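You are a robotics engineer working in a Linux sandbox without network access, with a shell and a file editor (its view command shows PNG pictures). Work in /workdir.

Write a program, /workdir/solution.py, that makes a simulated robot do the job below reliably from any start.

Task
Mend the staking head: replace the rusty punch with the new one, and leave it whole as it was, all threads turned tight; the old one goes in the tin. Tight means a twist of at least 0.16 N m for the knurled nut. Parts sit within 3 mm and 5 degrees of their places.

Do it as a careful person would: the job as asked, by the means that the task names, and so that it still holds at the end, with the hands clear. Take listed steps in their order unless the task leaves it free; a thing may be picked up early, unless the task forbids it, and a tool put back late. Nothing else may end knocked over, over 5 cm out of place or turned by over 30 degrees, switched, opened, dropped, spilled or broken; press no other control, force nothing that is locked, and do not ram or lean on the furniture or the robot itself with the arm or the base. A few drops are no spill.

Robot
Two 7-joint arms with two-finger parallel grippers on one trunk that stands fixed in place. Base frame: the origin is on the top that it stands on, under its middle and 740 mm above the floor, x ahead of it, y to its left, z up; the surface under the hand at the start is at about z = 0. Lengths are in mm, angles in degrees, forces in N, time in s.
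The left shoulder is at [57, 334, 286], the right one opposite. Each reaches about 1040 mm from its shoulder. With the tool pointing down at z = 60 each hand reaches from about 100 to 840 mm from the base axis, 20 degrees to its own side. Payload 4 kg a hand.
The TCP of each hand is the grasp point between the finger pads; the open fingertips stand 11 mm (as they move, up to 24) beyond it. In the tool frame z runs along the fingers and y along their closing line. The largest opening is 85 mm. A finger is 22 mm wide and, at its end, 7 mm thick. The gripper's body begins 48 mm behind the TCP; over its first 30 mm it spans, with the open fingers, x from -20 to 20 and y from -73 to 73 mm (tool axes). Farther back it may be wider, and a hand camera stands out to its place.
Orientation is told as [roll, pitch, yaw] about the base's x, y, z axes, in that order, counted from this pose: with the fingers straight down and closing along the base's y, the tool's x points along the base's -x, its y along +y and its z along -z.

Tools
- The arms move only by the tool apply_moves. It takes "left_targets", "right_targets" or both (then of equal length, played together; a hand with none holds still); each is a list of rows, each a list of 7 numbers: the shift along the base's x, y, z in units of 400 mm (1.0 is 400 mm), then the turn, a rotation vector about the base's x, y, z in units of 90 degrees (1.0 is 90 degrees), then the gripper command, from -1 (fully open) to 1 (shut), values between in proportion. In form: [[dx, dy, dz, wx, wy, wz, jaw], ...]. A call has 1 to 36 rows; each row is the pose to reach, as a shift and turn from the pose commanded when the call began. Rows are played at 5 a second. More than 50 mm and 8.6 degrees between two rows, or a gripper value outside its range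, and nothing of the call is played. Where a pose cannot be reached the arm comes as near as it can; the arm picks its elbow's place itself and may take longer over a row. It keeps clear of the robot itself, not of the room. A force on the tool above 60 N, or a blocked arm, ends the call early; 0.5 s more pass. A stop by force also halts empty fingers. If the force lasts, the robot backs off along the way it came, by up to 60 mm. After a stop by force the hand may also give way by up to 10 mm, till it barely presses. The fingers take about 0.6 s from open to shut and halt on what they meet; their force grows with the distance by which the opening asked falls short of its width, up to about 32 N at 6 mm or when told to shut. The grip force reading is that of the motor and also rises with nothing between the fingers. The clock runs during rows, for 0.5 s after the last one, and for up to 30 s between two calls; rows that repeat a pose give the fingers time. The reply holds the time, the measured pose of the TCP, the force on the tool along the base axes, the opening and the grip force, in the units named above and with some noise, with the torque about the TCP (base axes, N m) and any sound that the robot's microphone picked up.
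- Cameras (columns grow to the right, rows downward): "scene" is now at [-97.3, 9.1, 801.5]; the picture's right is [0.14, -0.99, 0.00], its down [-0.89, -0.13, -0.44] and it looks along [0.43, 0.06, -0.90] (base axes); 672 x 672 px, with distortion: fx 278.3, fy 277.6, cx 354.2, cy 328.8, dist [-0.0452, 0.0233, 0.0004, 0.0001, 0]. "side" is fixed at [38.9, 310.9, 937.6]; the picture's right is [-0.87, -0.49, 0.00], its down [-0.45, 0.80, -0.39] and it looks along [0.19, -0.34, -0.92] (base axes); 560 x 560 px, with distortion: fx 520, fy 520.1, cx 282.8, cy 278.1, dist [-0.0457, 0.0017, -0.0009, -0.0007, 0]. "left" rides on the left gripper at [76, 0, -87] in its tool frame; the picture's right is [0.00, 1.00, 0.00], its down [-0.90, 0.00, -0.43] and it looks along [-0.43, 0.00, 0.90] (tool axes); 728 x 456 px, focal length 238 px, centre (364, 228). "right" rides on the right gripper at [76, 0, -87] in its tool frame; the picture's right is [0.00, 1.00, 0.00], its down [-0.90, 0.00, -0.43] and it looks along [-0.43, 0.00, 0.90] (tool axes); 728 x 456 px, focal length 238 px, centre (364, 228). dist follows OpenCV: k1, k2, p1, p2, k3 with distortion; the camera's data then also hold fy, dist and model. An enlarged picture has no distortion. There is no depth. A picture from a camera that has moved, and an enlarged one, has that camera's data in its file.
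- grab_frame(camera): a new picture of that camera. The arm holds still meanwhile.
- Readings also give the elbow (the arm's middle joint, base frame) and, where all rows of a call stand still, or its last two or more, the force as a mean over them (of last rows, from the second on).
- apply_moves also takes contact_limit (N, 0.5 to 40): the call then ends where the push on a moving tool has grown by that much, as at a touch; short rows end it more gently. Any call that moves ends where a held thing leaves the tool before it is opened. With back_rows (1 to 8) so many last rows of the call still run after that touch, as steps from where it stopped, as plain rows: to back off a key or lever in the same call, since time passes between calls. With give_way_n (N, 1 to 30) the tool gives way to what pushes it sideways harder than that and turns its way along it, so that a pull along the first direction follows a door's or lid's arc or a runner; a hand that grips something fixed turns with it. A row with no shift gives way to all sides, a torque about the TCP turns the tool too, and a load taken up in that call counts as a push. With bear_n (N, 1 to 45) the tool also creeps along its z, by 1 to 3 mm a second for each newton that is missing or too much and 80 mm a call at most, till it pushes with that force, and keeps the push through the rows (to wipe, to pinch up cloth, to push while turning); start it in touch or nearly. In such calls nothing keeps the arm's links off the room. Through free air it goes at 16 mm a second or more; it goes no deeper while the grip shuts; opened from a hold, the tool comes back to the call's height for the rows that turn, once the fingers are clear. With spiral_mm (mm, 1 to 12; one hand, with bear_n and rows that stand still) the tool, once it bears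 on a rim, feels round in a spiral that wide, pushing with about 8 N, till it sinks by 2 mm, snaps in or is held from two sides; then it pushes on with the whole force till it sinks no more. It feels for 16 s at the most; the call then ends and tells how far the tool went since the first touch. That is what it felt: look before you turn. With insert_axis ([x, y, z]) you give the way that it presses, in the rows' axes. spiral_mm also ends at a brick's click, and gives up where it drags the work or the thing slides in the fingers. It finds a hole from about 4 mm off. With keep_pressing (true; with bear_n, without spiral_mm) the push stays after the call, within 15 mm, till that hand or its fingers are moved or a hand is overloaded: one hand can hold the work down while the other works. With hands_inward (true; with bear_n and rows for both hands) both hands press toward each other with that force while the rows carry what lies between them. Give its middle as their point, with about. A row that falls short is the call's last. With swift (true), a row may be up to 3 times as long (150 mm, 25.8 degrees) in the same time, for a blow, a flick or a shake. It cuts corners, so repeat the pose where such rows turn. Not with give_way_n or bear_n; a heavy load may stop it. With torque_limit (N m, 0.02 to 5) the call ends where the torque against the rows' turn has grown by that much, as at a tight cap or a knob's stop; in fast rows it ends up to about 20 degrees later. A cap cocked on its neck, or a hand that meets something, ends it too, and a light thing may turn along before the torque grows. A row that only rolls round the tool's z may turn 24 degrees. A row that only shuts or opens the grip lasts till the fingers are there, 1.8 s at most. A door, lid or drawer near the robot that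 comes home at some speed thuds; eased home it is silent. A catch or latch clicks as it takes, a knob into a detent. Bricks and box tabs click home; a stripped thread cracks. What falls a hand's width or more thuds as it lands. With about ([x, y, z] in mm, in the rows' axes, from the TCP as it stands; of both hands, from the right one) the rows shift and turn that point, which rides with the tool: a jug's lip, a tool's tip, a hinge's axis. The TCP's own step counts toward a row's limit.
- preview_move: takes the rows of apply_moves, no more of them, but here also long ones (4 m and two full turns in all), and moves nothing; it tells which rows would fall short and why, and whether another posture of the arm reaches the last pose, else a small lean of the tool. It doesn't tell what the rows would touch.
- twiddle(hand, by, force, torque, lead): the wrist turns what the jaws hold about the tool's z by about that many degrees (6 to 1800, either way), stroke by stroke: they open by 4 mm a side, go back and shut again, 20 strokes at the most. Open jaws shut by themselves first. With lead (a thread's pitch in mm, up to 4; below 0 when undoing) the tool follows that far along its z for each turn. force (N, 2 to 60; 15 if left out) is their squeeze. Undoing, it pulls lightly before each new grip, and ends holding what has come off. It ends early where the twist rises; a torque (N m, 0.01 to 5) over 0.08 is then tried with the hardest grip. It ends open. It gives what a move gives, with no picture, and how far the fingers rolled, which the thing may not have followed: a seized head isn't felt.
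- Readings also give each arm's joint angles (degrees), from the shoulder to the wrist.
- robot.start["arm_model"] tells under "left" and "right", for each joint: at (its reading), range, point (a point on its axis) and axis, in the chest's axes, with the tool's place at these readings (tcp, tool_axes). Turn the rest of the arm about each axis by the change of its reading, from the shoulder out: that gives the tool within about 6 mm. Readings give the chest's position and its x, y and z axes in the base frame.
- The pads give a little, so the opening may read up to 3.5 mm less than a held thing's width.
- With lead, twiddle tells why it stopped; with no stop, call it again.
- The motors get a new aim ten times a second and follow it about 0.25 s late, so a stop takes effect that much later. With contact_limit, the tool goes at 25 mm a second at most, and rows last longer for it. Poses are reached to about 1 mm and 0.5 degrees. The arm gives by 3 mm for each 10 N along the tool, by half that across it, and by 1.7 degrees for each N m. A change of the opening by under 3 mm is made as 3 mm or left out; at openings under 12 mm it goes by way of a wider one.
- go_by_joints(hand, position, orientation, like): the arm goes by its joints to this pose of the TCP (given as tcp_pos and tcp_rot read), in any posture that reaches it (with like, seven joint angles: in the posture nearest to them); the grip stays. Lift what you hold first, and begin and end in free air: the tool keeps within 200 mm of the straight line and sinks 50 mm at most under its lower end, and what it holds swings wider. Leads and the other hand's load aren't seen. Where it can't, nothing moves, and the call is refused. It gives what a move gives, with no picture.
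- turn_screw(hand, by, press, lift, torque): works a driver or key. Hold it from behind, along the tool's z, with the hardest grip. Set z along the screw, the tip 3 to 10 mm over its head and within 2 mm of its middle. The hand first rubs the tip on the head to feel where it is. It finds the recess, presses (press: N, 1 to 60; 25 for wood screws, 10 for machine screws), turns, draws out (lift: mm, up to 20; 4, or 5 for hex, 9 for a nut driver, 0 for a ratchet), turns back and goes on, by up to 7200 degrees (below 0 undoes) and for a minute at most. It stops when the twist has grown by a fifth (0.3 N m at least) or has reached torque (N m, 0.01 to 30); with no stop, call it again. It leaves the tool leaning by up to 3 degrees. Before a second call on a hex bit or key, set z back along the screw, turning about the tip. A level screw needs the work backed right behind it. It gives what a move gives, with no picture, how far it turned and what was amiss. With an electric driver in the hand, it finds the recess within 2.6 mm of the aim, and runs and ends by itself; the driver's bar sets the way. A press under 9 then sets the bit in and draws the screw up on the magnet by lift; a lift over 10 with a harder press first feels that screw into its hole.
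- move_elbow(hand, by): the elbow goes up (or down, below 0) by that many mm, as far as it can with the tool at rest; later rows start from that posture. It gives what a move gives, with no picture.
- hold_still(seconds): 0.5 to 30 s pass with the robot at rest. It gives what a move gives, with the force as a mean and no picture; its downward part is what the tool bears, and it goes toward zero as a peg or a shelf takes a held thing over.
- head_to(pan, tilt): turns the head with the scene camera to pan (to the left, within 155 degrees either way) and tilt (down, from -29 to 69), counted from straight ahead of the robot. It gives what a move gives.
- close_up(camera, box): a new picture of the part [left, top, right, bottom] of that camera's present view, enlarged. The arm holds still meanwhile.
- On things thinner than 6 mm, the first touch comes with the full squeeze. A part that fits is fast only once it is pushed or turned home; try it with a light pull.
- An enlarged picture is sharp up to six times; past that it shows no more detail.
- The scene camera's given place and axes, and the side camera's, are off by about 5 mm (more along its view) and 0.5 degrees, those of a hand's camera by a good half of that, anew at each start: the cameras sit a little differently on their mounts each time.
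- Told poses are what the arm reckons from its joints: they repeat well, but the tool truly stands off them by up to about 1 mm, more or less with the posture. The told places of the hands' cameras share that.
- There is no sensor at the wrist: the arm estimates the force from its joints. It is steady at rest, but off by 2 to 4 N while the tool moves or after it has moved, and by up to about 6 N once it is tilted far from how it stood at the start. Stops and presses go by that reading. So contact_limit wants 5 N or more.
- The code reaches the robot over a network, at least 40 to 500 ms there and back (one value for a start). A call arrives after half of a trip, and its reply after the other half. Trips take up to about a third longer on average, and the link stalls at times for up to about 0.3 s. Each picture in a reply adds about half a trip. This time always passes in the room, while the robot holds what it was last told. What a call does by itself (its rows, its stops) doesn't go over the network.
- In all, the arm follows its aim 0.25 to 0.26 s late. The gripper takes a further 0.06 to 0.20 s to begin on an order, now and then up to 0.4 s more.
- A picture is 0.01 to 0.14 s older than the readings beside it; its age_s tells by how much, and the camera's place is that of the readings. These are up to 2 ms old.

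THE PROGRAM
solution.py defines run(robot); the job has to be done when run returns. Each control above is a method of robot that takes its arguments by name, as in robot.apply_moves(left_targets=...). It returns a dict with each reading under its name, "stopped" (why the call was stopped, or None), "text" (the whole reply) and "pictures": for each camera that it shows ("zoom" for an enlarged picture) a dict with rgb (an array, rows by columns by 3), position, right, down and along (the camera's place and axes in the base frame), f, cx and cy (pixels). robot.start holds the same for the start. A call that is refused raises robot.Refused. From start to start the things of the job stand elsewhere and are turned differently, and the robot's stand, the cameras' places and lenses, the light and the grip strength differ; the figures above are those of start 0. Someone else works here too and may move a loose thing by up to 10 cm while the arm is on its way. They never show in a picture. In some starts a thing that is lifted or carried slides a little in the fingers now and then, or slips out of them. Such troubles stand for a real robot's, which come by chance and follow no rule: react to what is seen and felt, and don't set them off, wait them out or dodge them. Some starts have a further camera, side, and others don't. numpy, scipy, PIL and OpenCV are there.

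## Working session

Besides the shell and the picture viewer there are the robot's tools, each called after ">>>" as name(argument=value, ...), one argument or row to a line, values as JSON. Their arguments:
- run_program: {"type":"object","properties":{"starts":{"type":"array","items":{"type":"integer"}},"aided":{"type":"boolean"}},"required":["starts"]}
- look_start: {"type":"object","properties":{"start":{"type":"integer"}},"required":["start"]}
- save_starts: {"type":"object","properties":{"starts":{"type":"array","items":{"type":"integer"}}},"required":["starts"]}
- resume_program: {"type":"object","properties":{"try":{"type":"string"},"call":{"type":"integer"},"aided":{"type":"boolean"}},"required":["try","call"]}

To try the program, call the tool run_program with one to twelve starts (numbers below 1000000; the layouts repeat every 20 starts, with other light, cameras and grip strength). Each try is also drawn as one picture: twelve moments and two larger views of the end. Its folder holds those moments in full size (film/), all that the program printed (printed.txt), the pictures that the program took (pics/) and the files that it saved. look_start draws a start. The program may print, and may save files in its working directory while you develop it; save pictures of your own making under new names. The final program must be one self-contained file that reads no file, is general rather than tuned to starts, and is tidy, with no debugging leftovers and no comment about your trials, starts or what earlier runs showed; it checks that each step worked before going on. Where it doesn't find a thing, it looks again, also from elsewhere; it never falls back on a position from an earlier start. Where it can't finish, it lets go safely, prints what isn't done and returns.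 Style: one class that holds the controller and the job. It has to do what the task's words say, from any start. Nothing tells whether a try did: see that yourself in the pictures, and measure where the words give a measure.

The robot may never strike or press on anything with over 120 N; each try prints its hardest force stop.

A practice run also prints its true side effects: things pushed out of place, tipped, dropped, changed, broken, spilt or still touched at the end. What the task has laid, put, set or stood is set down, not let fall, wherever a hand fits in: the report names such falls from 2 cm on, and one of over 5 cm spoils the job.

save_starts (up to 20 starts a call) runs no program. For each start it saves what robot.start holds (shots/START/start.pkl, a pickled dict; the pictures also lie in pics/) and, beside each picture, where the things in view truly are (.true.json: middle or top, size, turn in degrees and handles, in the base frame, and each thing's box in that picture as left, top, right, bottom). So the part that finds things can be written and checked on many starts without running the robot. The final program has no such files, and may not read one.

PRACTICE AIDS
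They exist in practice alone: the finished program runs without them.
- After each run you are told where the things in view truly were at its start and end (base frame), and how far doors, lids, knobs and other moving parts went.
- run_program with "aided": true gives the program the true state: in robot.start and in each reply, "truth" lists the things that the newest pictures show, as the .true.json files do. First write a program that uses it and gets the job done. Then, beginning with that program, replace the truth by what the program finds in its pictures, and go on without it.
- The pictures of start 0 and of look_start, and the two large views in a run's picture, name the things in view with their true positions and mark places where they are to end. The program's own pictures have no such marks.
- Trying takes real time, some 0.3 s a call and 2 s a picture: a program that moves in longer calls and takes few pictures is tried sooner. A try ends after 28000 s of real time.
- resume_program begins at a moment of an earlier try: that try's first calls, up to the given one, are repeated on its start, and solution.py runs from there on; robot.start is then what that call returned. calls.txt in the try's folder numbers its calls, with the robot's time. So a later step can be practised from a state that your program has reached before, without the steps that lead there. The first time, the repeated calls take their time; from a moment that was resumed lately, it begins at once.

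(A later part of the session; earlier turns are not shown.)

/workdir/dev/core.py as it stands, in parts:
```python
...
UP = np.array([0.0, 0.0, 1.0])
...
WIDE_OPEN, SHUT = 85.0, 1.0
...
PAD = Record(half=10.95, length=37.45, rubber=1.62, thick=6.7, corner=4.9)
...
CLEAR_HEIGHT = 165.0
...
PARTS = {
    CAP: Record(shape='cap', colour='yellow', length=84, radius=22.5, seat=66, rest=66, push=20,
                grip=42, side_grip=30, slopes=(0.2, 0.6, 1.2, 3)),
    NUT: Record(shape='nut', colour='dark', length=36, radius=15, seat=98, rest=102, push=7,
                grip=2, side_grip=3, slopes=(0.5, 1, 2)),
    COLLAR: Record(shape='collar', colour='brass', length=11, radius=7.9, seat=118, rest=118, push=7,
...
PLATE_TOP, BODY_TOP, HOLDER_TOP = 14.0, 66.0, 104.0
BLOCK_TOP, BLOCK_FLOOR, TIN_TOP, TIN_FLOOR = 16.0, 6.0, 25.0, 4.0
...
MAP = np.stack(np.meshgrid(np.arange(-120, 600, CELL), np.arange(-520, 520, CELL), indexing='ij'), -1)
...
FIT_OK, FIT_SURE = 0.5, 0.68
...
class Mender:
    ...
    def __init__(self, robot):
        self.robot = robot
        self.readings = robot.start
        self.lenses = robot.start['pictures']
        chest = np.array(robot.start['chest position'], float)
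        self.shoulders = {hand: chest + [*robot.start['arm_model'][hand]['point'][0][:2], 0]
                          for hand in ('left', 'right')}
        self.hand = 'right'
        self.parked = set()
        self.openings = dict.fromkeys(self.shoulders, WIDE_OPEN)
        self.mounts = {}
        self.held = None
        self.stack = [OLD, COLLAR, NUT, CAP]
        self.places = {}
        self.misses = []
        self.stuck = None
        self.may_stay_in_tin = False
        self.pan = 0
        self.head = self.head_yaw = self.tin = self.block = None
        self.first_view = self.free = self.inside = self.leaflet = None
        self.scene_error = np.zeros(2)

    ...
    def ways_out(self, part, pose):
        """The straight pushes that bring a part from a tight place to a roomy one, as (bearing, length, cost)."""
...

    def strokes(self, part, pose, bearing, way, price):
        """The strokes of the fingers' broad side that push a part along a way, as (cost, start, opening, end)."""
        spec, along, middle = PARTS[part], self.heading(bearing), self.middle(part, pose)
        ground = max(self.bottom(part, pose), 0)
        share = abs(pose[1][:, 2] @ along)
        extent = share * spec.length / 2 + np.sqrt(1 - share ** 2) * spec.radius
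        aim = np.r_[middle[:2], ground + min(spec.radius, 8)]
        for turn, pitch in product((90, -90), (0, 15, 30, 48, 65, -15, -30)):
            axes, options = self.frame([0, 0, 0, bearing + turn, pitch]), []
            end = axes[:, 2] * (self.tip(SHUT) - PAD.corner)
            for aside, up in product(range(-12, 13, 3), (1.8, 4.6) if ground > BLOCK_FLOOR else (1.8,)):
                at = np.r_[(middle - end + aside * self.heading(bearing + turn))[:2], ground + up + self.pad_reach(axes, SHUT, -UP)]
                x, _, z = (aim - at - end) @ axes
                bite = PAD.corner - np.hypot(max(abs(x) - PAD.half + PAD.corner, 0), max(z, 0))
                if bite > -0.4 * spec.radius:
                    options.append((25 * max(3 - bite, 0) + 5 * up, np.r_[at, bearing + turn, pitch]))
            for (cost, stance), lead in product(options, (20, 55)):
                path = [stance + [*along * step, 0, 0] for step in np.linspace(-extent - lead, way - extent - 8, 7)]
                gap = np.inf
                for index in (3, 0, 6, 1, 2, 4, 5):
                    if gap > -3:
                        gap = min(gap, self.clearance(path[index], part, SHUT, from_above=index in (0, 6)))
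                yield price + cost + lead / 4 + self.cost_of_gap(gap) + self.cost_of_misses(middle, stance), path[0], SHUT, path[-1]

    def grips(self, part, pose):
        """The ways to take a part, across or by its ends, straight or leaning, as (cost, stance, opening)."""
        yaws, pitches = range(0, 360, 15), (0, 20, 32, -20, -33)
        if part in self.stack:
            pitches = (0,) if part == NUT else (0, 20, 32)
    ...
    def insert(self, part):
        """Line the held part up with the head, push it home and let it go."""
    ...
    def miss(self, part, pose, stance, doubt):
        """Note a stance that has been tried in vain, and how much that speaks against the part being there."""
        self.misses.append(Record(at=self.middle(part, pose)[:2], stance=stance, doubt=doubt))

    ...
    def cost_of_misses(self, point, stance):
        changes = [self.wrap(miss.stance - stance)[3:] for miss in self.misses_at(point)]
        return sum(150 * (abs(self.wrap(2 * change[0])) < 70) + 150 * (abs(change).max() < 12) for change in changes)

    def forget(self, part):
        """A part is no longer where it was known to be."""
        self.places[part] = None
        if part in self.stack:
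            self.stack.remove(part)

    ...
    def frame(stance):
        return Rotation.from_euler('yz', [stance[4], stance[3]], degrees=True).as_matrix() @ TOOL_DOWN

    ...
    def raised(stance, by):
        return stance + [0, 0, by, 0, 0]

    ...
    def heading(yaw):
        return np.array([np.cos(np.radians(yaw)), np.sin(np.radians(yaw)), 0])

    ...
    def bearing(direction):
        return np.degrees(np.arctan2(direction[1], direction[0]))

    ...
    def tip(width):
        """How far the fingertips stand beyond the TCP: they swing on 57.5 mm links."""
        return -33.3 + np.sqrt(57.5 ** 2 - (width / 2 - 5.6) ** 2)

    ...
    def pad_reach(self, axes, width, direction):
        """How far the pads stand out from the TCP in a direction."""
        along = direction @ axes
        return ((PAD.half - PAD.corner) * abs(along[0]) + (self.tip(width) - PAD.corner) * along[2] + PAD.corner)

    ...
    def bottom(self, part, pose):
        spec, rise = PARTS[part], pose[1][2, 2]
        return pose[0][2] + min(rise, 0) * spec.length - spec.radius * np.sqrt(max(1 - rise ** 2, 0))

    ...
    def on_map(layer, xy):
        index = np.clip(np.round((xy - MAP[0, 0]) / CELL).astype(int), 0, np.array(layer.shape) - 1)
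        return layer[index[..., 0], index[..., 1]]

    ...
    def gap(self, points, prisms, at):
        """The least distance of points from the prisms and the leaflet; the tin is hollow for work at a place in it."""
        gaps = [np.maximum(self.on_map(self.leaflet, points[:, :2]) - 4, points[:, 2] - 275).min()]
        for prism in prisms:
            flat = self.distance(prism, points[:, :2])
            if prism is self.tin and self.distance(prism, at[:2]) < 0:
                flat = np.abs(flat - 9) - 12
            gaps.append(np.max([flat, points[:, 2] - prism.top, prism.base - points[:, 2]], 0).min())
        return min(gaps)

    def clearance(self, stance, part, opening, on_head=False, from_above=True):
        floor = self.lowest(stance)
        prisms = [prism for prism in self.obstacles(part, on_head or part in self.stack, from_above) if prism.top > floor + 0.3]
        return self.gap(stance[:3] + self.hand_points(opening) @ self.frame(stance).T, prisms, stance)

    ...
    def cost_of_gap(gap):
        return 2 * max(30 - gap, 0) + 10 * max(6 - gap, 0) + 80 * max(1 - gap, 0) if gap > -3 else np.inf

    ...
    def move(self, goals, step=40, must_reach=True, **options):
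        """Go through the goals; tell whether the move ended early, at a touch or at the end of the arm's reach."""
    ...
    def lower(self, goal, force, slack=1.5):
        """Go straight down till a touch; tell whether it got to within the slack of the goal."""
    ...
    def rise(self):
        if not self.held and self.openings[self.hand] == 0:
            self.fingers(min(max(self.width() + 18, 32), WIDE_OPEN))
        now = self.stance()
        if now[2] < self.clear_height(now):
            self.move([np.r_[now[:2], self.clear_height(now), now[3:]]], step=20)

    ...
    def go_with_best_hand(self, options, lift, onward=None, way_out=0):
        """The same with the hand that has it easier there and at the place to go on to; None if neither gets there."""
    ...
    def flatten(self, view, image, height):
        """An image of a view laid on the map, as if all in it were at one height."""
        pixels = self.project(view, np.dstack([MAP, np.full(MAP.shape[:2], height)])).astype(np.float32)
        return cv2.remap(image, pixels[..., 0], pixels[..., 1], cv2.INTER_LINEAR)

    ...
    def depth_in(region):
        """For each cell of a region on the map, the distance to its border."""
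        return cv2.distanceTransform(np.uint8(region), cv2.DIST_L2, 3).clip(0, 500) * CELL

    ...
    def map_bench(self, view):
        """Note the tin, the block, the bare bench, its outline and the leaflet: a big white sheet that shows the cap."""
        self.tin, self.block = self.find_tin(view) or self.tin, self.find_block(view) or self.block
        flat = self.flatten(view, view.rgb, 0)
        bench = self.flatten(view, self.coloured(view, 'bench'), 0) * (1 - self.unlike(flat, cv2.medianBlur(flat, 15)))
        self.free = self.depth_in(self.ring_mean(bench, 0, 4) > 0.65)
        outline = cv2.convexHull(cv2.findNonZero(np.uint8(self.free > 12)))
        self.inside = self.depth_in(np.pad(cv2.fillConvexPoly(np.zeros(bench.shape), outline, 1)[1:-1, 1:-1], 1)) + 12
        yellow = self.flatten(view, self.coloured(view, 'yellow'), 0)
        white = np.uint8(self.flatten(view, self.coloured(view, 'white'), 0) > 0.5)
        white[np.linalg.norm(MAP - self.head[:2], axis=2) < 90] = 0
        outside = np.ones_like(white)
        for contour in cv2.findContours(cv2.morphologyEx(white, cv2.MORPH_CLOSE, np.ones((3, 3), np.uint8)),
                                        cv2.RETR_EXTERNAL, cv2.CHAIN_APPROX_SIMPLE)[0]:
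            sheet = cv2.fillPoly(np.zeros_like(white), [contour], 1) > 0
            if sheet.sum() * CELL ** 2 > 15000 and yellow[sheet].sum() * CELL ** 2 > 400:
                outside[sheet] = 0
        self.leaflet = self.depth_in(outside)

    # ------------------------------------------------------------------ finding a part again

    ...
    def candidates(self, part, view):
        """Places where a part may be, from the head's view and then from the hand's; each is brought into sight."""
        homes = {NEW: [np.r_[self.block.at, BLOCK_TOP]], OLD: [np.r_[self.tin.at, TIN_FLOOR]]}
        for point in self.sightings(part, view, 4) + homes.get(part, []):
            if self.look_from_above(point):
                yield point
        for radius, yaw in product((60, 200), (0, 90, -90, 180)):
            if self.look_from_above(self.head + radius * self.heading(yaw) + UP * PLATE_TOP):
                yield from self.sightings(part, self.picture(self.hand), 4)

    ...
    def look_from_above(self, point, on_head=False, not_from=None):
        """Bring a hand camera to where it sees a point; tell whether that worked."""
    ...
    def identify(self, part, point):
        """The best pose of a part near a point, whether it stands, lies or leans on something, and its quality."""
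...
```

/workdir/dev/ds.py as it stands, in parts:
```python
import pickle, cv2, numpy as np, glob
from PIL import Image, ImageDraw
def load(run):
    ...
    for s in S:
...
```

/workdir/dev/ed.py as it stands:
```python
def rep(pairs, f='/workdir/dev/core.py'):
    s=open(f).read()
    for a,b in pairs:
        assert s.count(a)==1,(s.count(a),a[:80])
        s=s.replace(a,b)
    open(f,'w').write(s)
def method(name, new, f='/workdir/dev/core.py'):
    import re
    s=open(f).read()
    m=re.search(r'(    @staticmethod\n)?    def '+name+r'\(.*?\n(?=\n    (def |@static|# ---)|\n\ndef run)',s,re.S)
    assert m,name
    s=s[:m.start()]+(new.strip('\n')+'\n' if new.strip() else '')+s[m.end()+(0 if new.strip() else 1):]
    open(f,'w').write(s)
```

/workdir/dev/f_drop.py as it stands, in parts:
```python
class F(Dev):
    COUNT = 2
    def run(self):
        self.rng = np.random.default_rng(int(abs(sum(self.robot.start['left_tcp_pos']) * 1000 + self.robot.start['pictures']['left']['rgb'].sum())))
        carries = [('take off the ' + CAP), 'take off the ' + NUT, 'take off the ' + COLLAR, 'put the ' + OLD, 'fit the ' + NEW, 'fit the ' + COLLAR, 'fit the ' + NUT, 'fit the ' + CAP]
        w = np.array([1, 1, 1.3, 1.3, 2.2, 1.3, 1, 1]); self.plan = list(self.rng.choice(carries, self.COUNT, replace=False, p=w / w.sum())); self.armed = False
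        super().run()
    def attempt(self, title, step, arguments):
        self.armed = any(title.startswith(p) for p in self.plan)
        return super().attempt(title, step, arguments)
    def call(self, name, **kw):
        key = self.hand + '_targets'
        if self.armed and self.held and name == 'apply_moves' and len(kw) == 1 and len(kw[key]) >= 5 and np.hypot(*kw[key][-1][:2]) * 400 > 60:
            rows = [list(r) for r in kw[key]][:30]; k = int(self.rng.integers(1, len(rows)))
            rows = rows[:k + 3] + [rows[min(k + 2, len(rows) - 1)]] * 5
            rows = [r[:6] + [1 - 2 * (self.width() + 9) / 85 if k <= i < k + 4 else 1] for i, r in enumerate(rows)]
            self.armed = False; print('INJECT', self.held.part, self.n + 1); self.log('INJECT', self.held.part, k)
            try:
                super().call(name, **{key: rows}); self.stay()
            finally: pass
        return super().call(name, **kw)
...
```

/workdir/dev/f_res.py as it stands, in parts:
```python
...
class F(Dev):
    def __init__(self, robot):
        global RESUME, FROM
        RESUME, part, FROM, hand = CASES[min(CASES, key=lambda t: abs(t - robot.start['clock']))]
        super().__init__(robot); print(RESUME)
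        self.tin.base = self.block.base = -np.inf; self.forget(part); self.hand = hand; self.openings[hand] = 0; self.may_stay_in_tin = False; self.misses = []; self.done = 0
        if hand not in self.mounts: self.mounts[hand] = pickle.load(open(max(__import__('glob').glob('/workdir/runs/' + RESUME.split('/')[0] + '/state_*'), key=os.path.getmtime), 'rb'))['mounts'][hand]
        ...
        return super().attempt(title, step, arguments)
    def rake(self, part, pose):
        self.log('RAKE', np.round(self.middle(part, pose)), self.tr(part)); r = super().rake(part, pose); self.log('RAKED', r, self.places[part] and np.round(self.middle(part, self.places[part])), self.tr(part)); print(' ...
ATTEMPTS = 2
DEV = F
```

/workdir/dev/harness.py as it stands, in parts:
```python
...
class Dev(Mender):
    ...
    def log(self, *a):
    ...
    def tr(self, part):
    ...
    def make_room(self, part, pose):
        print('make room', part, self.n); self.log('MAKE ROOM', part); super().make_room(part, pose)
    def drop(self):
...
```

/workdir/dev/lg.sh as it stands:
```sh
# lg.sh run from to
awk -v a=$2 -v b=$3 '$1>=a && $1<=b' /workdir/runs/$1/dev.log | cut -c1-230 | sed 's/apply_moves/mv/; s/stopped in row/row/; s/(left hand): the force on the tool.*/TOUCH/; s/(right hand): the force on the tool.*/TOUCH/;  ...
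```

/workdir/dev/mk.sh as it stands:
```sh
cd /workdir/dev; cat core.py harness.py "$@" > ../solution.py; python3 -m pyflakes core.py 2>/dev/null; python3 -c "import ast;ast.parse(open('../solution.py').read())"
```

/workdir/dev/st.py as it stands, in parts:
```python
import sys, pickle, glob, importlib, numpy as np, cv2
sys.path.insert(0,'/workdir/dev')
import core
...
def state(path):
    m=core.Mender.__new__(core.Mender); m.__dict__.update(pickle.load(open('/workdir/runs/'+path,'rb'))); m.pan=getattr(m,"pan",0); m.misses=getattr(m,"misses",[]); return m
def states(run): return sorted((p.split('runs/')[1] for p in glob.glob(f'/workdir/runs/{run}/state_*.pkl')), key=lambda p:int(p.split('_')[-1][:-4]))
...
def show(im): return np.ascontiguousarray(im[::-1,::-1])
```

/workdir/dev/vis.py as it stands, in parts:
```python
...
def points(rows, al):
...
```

```bash
cd /workdir; python3 - <<'EOF'
import json,glob
for f in sorted(glob.glob('shots/*/pics/000_scene.true.json'))[:20]:
    d=json.load(open(f)); d=d if isinstance(d,list) else d.get('things',d)
    for t in d:
        if isinstance(t,dict) and 'leaflet' in t.get('name',''): print(f.split('/')[1],{k:v for k,v in t.items() if k not in('name','box')})
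EOF
cd dev; cat > /tmp/t.py <<'EOF'
from st import *
ims=[]
for run in ('031_start114','031_start117','031_start118'):
    m=state(states(run)[1]); f=m.flatten(m.first_view,m.first_view.rgb,0).copy(); f[(m.leaflet>0)&(m.leaflet<4)]=(255,0,255); ims.append(show(f)); print(run,np.linalg.norm(MAP[m.leaflet==0],axis=1).min(), MAP[m.leaflet==0][:,0].min())
cv2.imwrite('/tmp/m.png',np.hstack(ims)[...,::-1])
EOF
timeout 100 python3 -c "import sys; sys.path.insert(0,'.'); exec(open('/tmp/t.py').read())"
```

```text
0 {'centre': [540.0, 4.0, 133.0], 'size': [420.0, 193.0, 265.0], 'yaw': -91.0, 'tilt': 0, 'foot_top_z': [0.0, 265.0]}
1 {'centre': [540.0, 43.0, 133.0], 'size': [420.0, 193.0, 265.0], 'yaw': -84.0, 'tilt': 0, 'foot_top_z': [0.0, 265.0]}
10 {'centre': [478.0, -114.0, 133.0], 'size': [420.0, 193.0, 265.0], 'yaw': -82.0, 'tilt': 0, 'foot_top_z': [0.0, 265.0]}
12 {'centre': [540.0, 0.0, 133.0], 'size': [420.0, 193.0, 265.0], 'yaw': -82.0, 'tilt': 0, 'foot_top_z': [0.0, 265.0]}
13 {'centre': [529.0, -45.0, 133.0], 'size': [420.0, 193.0, 265.0], 'yaw': -84.0, 'tilt': 0, 'foot_top_z': [0.0, 265.0]}
14 {'centre': [531.0, 81.0, 133.0], 'size': [420.0, 193.0, 265.0], 'yaw': -86.0, 'tilt': 0, 'foot_top_z': [0.0, 265.0]}
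16 {'centre': [513.0, 129.0, 133.0], 'size': [420.0, 193.0, 265.0], 'yaw': -87.0, 'tilt': 0, 'foot_top_z': [0.0, 265.0]}
17 {'centre': [545.0, 69.0, 133.0], 'size': [420.0, 193.0, 265.0], 'yaw': -101.0, 'tilt': 0, 'foot_top_z': [0.0, 265.0]}
18 {'centre': [524.0, -84.0, 133.0], 'size': [420.0, 193.0, 265.0], 'yaw': -95.0, 'tilt': 0, 'foot_top_z': [0.0, 265.0]}
19 {'centre': [537.0, -118.0, 133.0], 'size': [420.0, 193.0, 265.0], 'yaw': -106.0, 'tilt': 0, 'foot_top_z': [0.0, 265.0]}
4 {'centre': [518.0, -107.0, 133.0], 'size': [420.0, 193.0, 265.0], 'yaw': -95.0, 'tilt': 0, 'foot_top_z': [0.0, 265.0]}
6 {'centre': [545.0, 48.0, 133.0], 'size': [420.0, 193.0, 265.0], 'yaw': -99.0, 'tilt': 0, 'foot_top_z': [0.0, 265.0]}
7 {'centre': [532.0, -9.0, 133.0], 'size': [420.0, 193.0, 265.0], 'yaw': -73.0, 'tilt': 0, 'foot_top_z': [0.0, 265.0]}
8 {'centre': [489.0, -8.0, 133.0], 'size': [420.0, 193.0, 265.0], 'yaw': -94.0, 'tilt': 0, 'foot_top_z': [0.0, 265.0]}
9 {'centre': [426.0, -32.0, 133.0], 'size': [420.0, 193.0, 265.0], 'yaw': -82.0, 'tilt': 0, 'foot_top_z': [0.0, 265.0]}
031_start114 443.30576355378014 424.0
031_start117 428.3176391417939 414.0
031_start118 435.83941997024544 412.0
```

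View /workdir/start0/pics/000_side.png

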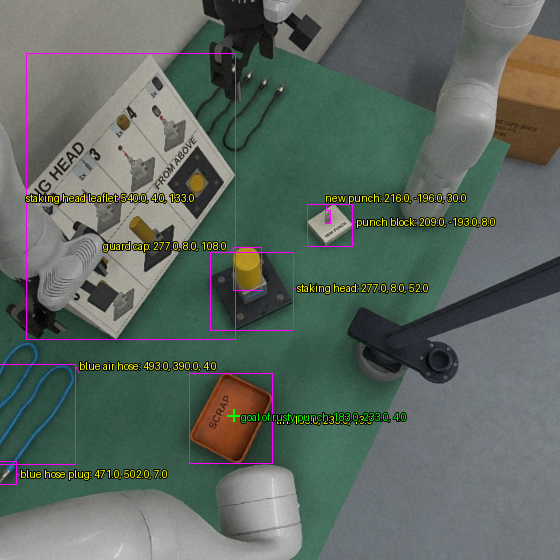

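```bash
cd /workdir; cat > /tmp/e.py <<'EOF'
import sys; sys.path.insert(0, '/workdir/dev')
from ed import *
rep([
("""        gaps = [np.maximum(self.on_map(self.leaflet, points[:, :2]) - 4, points[:, 2] - 275).min()]
""", """        over_slope = 0.45 * points[:, 2] - 0.9 * (np.abs(points[:, 0]) - self.leaflet_foot) - 12
        gaps = [np.max([self.on_map(self.leaflet, points[:, :2]) - 4, points[:, 2] - 275, over_slope], 0).min()]
"""),
("""        self.leaflet = self.depth_in(outside)
""", """        self.leaflet = self.depth_in(outside)
        self.leaflet_foot = np.abs(MAP[outside == 0][:, 0]).min(initial=MAP.max())
"""),
("self.first_view = self.free = self.inside = self.leaflet = None", "self.first_view = self.free = self.inside = self.leaflet = self.leaflet_foot = None"),
("the leaflet: a big white sheet that shows the cap.", "the leaflet: a big leaning sheet that shows the cap."),
])
EOF
python3 /tmp/e.py; cd dev; sed -i 's/m.misses=getattr(m,"misses",\[\]); return m/m.misses=[]; m.tin.base=m.block.base=-np.inf; m.leaflet_foot=np.abs(MAP[m.leaflet==0][:,0]).min(initial=600); return m/' st.py; sed -i "s/m=Mender.__new__(Mender); m.__dict__.update(.*/m=state(f'{run}\/state_{n}.pkl')/" t17.py; sed -i 's/self.misses = \[\]; self.done = 0/self.misses = []; self.done = 0; self.leaflet_foot = 400/' f_res.py; timeout 500 python3 t17.py | cut -c1-60,300-; sh mk.sh f_res.py
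```

```text
031_start117 -135 rest True [(0, 50, 20), (15, 50, 20), (30,45, 50, 20)] 3724 11.6s best grip inf
    105 [84.0, -76.0, 24.0, 0.0, 48.0] [84.0, 46.0]
    129 [64.0, -79.0, 24.0, -15.0, 48.0] [95.0, 39.0]
    128 [81.0, -76.0, 24.0, 0.0, 48.0] [81.0, 46.0]
031_start114 4 rest True [(0, 45, 18), (15, 45, 18), (30, 50
    202 [303.0, 1.0, 43.0, 150.0, -15.0] [337.0, 59.0]
    207 [286.0, -29.0, 41.0, 150.0, -15.0] [337.0, 59.0]
    209 [303.0, 1.0, 41.0, 150.0, -15.0] [337.0, 59.0]
031_start115 4 rest True [(0, 105, 114), (180, 105, 42), (19
    178 [284.0, -78.0, 26.0, 90.0, 0.0] [167.0, -77.0]
    187 [319.0, -78.0, 26.0, 90.0, 0.0] [167.0, -77.0]
    212 [284.0, -80.0, 26.0, 90.0, 0.0] [167.0, -80.0]
029_start111 79.0 rest True [(0, 55, 77), (15, 50, 86), (30,
    677 [22.0, 76.0, 26.0, 405.0, 30.0] [109.0, -10.0]
    inf [26.0, 5.0, 26.0, 90.0, 0.0] [93.0, 5.0]
    inf [-9.0, 5.0, 26.0, 90.0, 0.0] [93.0, 5.0]
028_start68 30.0 rest True [(0, 95, 38), (15, 105, 42), (30,
    255 [-17.0, -76.0, 27.0, 105.0, -15.0] [96.0, -46.0]
    256 [-51.0, -85.0, 27.0, 105.0, -15.0] [96.0, -46.0]
    330 [-52.0, -82.0, 27.0, 105.0, -15.0] [95.0, -43.0]
```

>>> resume_program(
  try="031_start117",
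  call=178,
  aided=true,
)

```text
start 117: the program ran to its end; ended at 582 s after 125 calls; force stops 0; side effects: none; picture: runs/033_start117/film.png
truly, at the start (base frame, mm): staking head middle [291.0, 19.0, 52.0], turned -163.0 degrees; new punch middle [178.0, -147.0, 30.0], turned -101.0 degrees; guard cap middle [291.0, 19.0, 108.0], turned -163.0 degrees; tin top [220.0, 290.0, 4.0], turned -84.0 degrees; staking head leaflet middle [545.0, 69.0, 133.0], turned -101.0 degrees; punch block middle [170.0, -145.0, 8.0], turned -101.0 degrees; black air hose middle [493.0, -295.0, 4.0]; tin middle [220.0, 290.0, 13.0], turned -84.0 degrees
truly, at the end (base frame, mm): staking head middle [291.0, 19.0, 52.0], turned -163.0 degrees; new punch middle [65.0, -52.0, 5.0], turned -79.0 degrees; brass collar middle [319.0, -139.0, 6.0], turned 72.0 degrees; knurled nut middle [310.0, 160.0, 18.0], turned -173.0 degrees; guard cap middle [169.0, 131.0, 42.0], turned -138.0 degrees; rusty punch middle [223.0, 286.0, 9.0], turned -170.0 degrees; tin top [220.0, 290.0, 4.0], turned -84.0 degrees; punch block middle [170.0, -145.0, 8.0], turned -101.0 degrees; blue hose plug middle [471.0, 552.0, 7.0], turned 180.0 degrees; blue air hose middle [493.0, 440.0, 4.0]; blue hose plug middle [515.0, 552.0, 7.0], turned -180.0 degrees; blue hose plug middle [557.0, 552.0, 7.0], turned -180.0 degrees; tin middle [220.0, 290.0, 13.0], turned -84.0 degrees
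031_start117/state_153.pkl
search new punch 1
make room new punch 84
rake True 94
Trying to fit the new punch: neither hand gets to the new punch.
search new punch 98
make room new punch 115
rake True 125
Trying to fit the new punch: neither hand gets to the new punch.
Not done: fit the new punch; fit the brass collar; fit the knurled nut; fit the guard cap; take the hands away
```

>>> resume_program(
  try="031_start115",
  call=122,
  aided=true,
)

```text
start 115: the program ran to its end; ended at 403 s after 77 calls; force stops 0; side effects: none; picture: runs/034_start115/film.png
truly, at the start (base frame, mm): staking head middle [241.0, -3.0, 52.0], turned 87.0 degrees; new punch middle [123.0, 201.0, 30.0], turned 120.0 degrees; guard cap middle [241.0, -3.0, 108.0], turned 87.0 degrees; tin top [125.0, -190.0, 4.0], turned 93.0 degrees; tin middle [125.0, -190.0, 13.0], turned 93.0 degrees
truly, at the end (base frame, mm): staking head middle [241.0, -3.0, 52.0], turned 87.0 degrees; new punch middle [123.0, 201.0, 30.0], turned 120.0 degrees; brass collar middle [299.0, -149.0, 6.0], turned 67.0 degrees; knurled nut middle [249.0, 240.0, 18.0], turned 97.0 degrees; guard cap middle [249.0, 140.0, 42.0], turned 86.0 degrees; rusty punch middle [127.0, -186.0, 9.0], turned 90.0 degrees; tin top [125.0, -190.0, 4.0], turned 93.0 degrees; tin middle [125.0, -190.0, 13.0], turned 93.0 degrees; blue air hose middle [-143.0, -340.0, 4.0]; blue hose plug middle [-121.0, -452.0, 7.0], turned 0.0 degrees; staking head leaflet middle [-194.0, 52.0, 133.0], turned 91.0 degrees; blue hose plug middle [-165.0, -452.0, 7.0], turned 0.0 degrees; punch block middle [130.0, 205.0, 8.0], turned 120.0 degrees
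031_start115/state_99.pkl
search rusty punch 1
rake True 36
search rusty punch 36
The staking head is mended.
```

```bash
cd /workdir; sh dev/lg.sh 033_start117 0 235 | grep -v "  fit" | grep "RAKE\|found\|'cl'\|ROOM\|RAISED\|hold\|went" | cut -c1-160 | tail -22;  sh dev/lg.sh 033_start117 0 235 | grep preview | cut -c1-200 | sed 's/^[0-9]* t[0-9]* //' | sed 's/row [0-9,]*//g; s/short by.*degrees//' | sort | uniq -c | sort -rn | head -5; sh dev/lg.sh 034_start115 0 235 | grep -v "  fit" | grep "RAKE\|found\|'cl'\|ROOM\|RAISED\|hold\|sightings" | cut -c1-160
```

```text
72 t466 r   went cost 18 (best 18) opening 70
80 t475 r   went cost 0 (best 0) opening 70
84 t475 r found [71.5  0.8  5. ] [ 0.72  0.69 -0.  ] ([73.0,0,5.0],-45.0,90)
84 t475 r MAKE ROOM new punch
84 t475 r RAKE [71.  1.  5.] ([73.0,0,5.0],-45.0,90)
87 t503 r   went cost 151 (best 151) opening 1
88 t506 r mv [82.8,-74.2,24.5,0,48.1] w 0.0 F [-2.1,2.4,1.7] {'cl': 8}  
89 t512 r mv [83.3,47.3,24.2,-0.1,47.8] w 0.0 F [-1.9,-1.2,4.9] {'cl': 10}  
93 t519 r   went cost 0 (best 0) opening 70
94 t519 r RAKED True None ([61.0,22.0,5.0],-16.0,90)
102 t538 r   went cost 0 (best 0) opening 70
106 t542 r   went cost 9 (best 9) opening 70
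110 t547 r   went cost 0 (best 0) opening 70
114 t552 r   went cost 23 (best 23) opening 70
115 t552 r found [61.2 21.6  5. ] [0.25 0.97 0.  ] ([61.0,22.0,5.0],-16.0,90)
115 t552 r MAKE ROOM new punch
115 t552 r RAKE [61. 22.  5.] ([61.0,22.0,5.0],-16.0,90)
118 t567 r   went cost 420 (best 420) opening 1
119 t570 r mv [75.2,65.9,24.1,-0.3,48.5] w 0.0 F [-2.6,1.3,1.6] {'cl': 8}  
120 t575 r mv [76.0,-40.8,24.5,-0.3,47.9] w 0.0 F [-2.3,1.9,0.8] {'cl': 10}  
124 t582 r   went cost 2 (best 2) opening 70
125 t582 r RAKED True None ([65.0,-52.0,5.0],-79.0,90)
14 t292 l sightings v1 rusty punch [[226.0,-72.0,0.0],[246.0,-68.0,0.0],[295.0,-29.0,14.0],[299.0,18.0,14.0]] ([240,-69.0,5.0],97.0,90)
18 t297 l found [239.9 -69.4   4.9] [ 0.99  0.12 -0.  ] ([240,-69.0,5.0],97.0,90)
24 t313 l mv [241.0,-78.8,28.4,96.9,-30.2] w 66.8 F [-0.6,-1.2,-0.2] {'cl': 8} row 16 TOUCH
25 t314 l mv [240.8,-77.9,29.0,96.9,-30.1] w 67.2 F [-0.1,-1.1,-0.1] {'cl': 8} row 3 TOUCH
26 t317 l RAKE [240. -69.   5.] ([240,-69.0,5.0],97.0,90)
30 t332 l mv [284.4,-78.4,26.0,90.1,0.0] w 0.0 F [1.0,-0.4,-0.4] {'cl': 8}  
31 t338 l mv [167.2,-78.1,25.8,89.6,0.2] w 0.0 F [2.6,-1.4,-1.1] {'cl': 10}  
36 t343 l RAKED True None ([162.0,-63.0,5.0],85.0,90)
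47 t362 l sightings v7 rusty punch [[156.0,-62.0,0.0],[176.0,-64.0,0.0],[295.0,-29.0,14.0],[299.0,18.0,14.0]] ([162.0,-63.0,5.0],85.0,90)
51 t366 l found [161.8 -63.3   5. ] [ 1.   -0.09 -0.  ] ([162.0,-63.0,5.0],85.0,90)
57 t378 l mv [152.8,-62.2,25.6,175.0,-0.2] w 28.7 F [1.4,-0.5,-0.2] {'cl': 8}  
60 t381 l mv [153.1,-62.3,41.3,175.0,-0.2] w 9.4 F [0.7,-1.7,-3.9] {'cl': 25}  
68 t390 l hold rusty punch [-15.6   0.   20.6] pitch -0.8  ([127.0,-189.0,45.0],90,91)
70 t395 l mv [118.3,-188.5,28.9,179.6,-0.3] w 9.4 F [1.3,-0.4,0.4] {'cl': 6} row 15 TOUCH
```

```bash
cd /workdir; cat > /tmp/e.py <<'EOF'
import sys; sys.path.insert(0, '/workdir/dev')
from ed import *
method('rake', '''    def rake(self, part, pose):
        """Push a cornered part into the open with the shut fingers; tell whether that could be tried."""
        options = [stroke for way in self.ways_out(part, pose) for stroke in self.strokes(part, pose, *way)]
        hover = self.go_with_best_hand(options, 50, way_out=CLEAR_HEIGHT)
        if hover is None:
            return False
        _, start, _, end = min(options, key=lambda option: np.abs(self.raised(option[1], 50) - hover).sum())
        self.miss(part, pose, start, 0.015)
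        self.forget(part)
        point = self.middle(part, pose)
        if self.lower(start, 8, slack=2.5):
            if self.move([end], step=5, contact_limit=10):
                self.move([start], step=10)
            else:
                ahead = self.heading(self.bearing(end - start)) * (PARTS[part].radius + 12)
                point = end[:3] + self.frame(end)[:, 2] * self.tip(SHUT) + ahead
        self.rise()
        if self.look_from_above(point * [1, 1, 0]):
            seen, quality = self.identify(part, point * [1, 1, 0])
            self.places[part] = seen if quality > FIT_SURE - 0.1 else None
        return True
''')
method('strokes', '''    def strokes(self, part, pose, bearing, way, price):
        """The strokes of the fingers' broad side that push a part along a way, as (cost, start, opening, end)."""
        spec, along, middle = PARTS[part], self.heading(bearing), self.middle(part, pose)
        share = abs(pose[1][:, 2] @ along)
        extent = share * spec.length / 2 + np.sqrt(1 - share ** 2) * spec.radius
        for turn, pitch in product((90, -90), (0, 15, 30, 48, 65, -15, -30)):
            for (cost, stance), lead in product(self.bites(part, pose, bearing + turn, pitch), (20, 55)):
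                steps = np.linspace(-extent - lead, way - extent - 8, 7) + (middle - stance[:3]) @ along
                path, gap = [stance + [*along * step, 0, 0] for step in steps], np.inf
                for index in (3, 0, 6, 1, 2, 4, 5):
                    if gap > -3:
                        gap = min(gap, self.clearance(path[index], part, SHUT, from_above=index in (0, 6)))
                cost += price + lead / 4 + self.cost_of_gap(gap) + self.cost_of_misses(middle, stance)
                yield cost, path[0], SHUT, path[-1]

    def bites(self, part, pose, yaw, pitch):
        """Stances in which the shut fingertips stand across the heavy end of a part, as (cost, stance)."""
        spec, axes = PARTS[part], self.frame([0, 0, 0, yaw, pitch])
        ground = max(self.bottom(part, pose), 0)
        aim = np.r_[(pose[0] + pose[1][:, 2] * min(spec.length / 2, 3 * spec.radius))[:2], ground + min(spec.radius, 8)]
        nose = axes[:, 2] * (self.tip(SHUT) - PAD.corner)
        for aside, up in product(range(-12, 13, 3), (1.8, 4.6) if ground > BLOCK_FLOOR else (1.8,)):
            at = np.r_[(aim - nose + aside * self.heading(yaw))[:2], ground + up + self.pad_reach(axes, SHUT, -UP)]
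            x, _, z = (aim - at - nose) @ axes
            bite = PAD.corner - np.hypot(max(abs(x) - PAD.half + PAD.corner, 0), max(z, 0))
            if bite > -0.4 * spec.radius:
                yield 25 * max(3 - bite, 0) + 5 * up, np.r_[at, yaw, pitch]
''')
rep([
("""        for radius, yaw in product((60, 200), (0, 90, -90, 180)):
            if self.look_from_above(self.head + radius * self.heading(yaw) + UP * PLATE_TOP):
""", """        round_head = [self.head + radius * self.heading(yaw) + UP * PLATE_TOP
                      for radius, yaw in product((60, 200), (0, 90, -90, 180))]
        for point in round_head[:2] + [65 * self.heading(self.pan)] + round_head[2:]:
            if self.look_from_above(point):
"""),
])
rep([("self.log('MAKE ROOM', part); super().make_room(part, pose)", "self.log('MAKE ROOM', part); return super().make_room(part, pose)\n    def rake(self, part, pose):\n        self.log('RAKE', np.round(self.middle(part, pose)), self.tr(part)); r = super().rake(part, pose); self.log('RAKED', r, self.places[part] and np.round(self.middle(part, self.places[part])), self.tr(part)); print('rake', r, self.n); return r")], '/workdir/dev/harness.py')
EOF
python3 /tmp/e.py; cd dev; python3 - <<'EOF'
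s=open('f_res.py').read(); i=s.index('    def rake'); j=s.index('ATTEMPTS'); open('f_res.py','w').write(s[:i]+s[j:])
EOF
timeout 500 python3 t17.py | cut -c1-60,300-; sed -i 's/COUNT = 2/COUNT = 3/' f_drop.py; sh mk.sh f_drop.py
```

```text
031_start117 -135 rest True [(0, 50, 20), (15, 50, 20), (30,45, 50, 20)] 3724 12.0s best grip inf
    112 [99.0, 38.0, 24.0, 345.0, 48.0] [76.0, -51.0]
    115 [68.0, -80.0, 24.0, -15.0, 48.0] [99.0, 38.0]
    120 [45.0, -76.0, 24.0, -30.0, 48.0] [103.0, 26.0]
031_start114 4 rest True [(0, 45, 18), (15, 45, 18), (30, 50
    202 [303.0, 1.0, 43.0, 150.0, -15.0] [337.0, 59.0]
    207 [286.0, -29.0, 41.0, 150.0, -15.0] [337.0, 59.0]
    209 [303.0, 1.0, 41.0, 150.0, -15.0] [337.0, 59.0]
031_start115 4 rest True [(0, 105, 114), (180, 105, 42), (19
    171 [284.0, -78.0, 26.0, 90.0, 0.0] [167.0, -78.0]
    179 [319.0, -78.0, 26.0, 90.0, 0.0] [167.0, -78.0]
    206 [284.0, -75.0, 26.0, 90.0, 0.0] [167.0, -75.0]
029_start111 79.0 rest True [(0, 55, 77), (15, 50, 86), (30,
    677 [22.0, 76.0, 26.0, 405.0, 30.0] [109.0, -10.0]
    inf [26.0, 5.0, 26.0, 90.0, 0.0] [93.0, 5.0]
    inf [-9.0, 5.0, 26.0, 90.0, 0.0] [93.0, 5.0]
028_start68 30.0 rest True [(0, 95, 38), (15, 105, 42), (30,
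    228 [-17.0, -78.0, 27.0, 105.0, -15.0] [96.0, -48.0]
    230 [-51.0, -87.0, 27.0, 105.0, -15.0] [96.0, -48.0]
    235 [-51.0, -84.0, 27.0, 105.0, -15.0] [95.0, -45.0]
```

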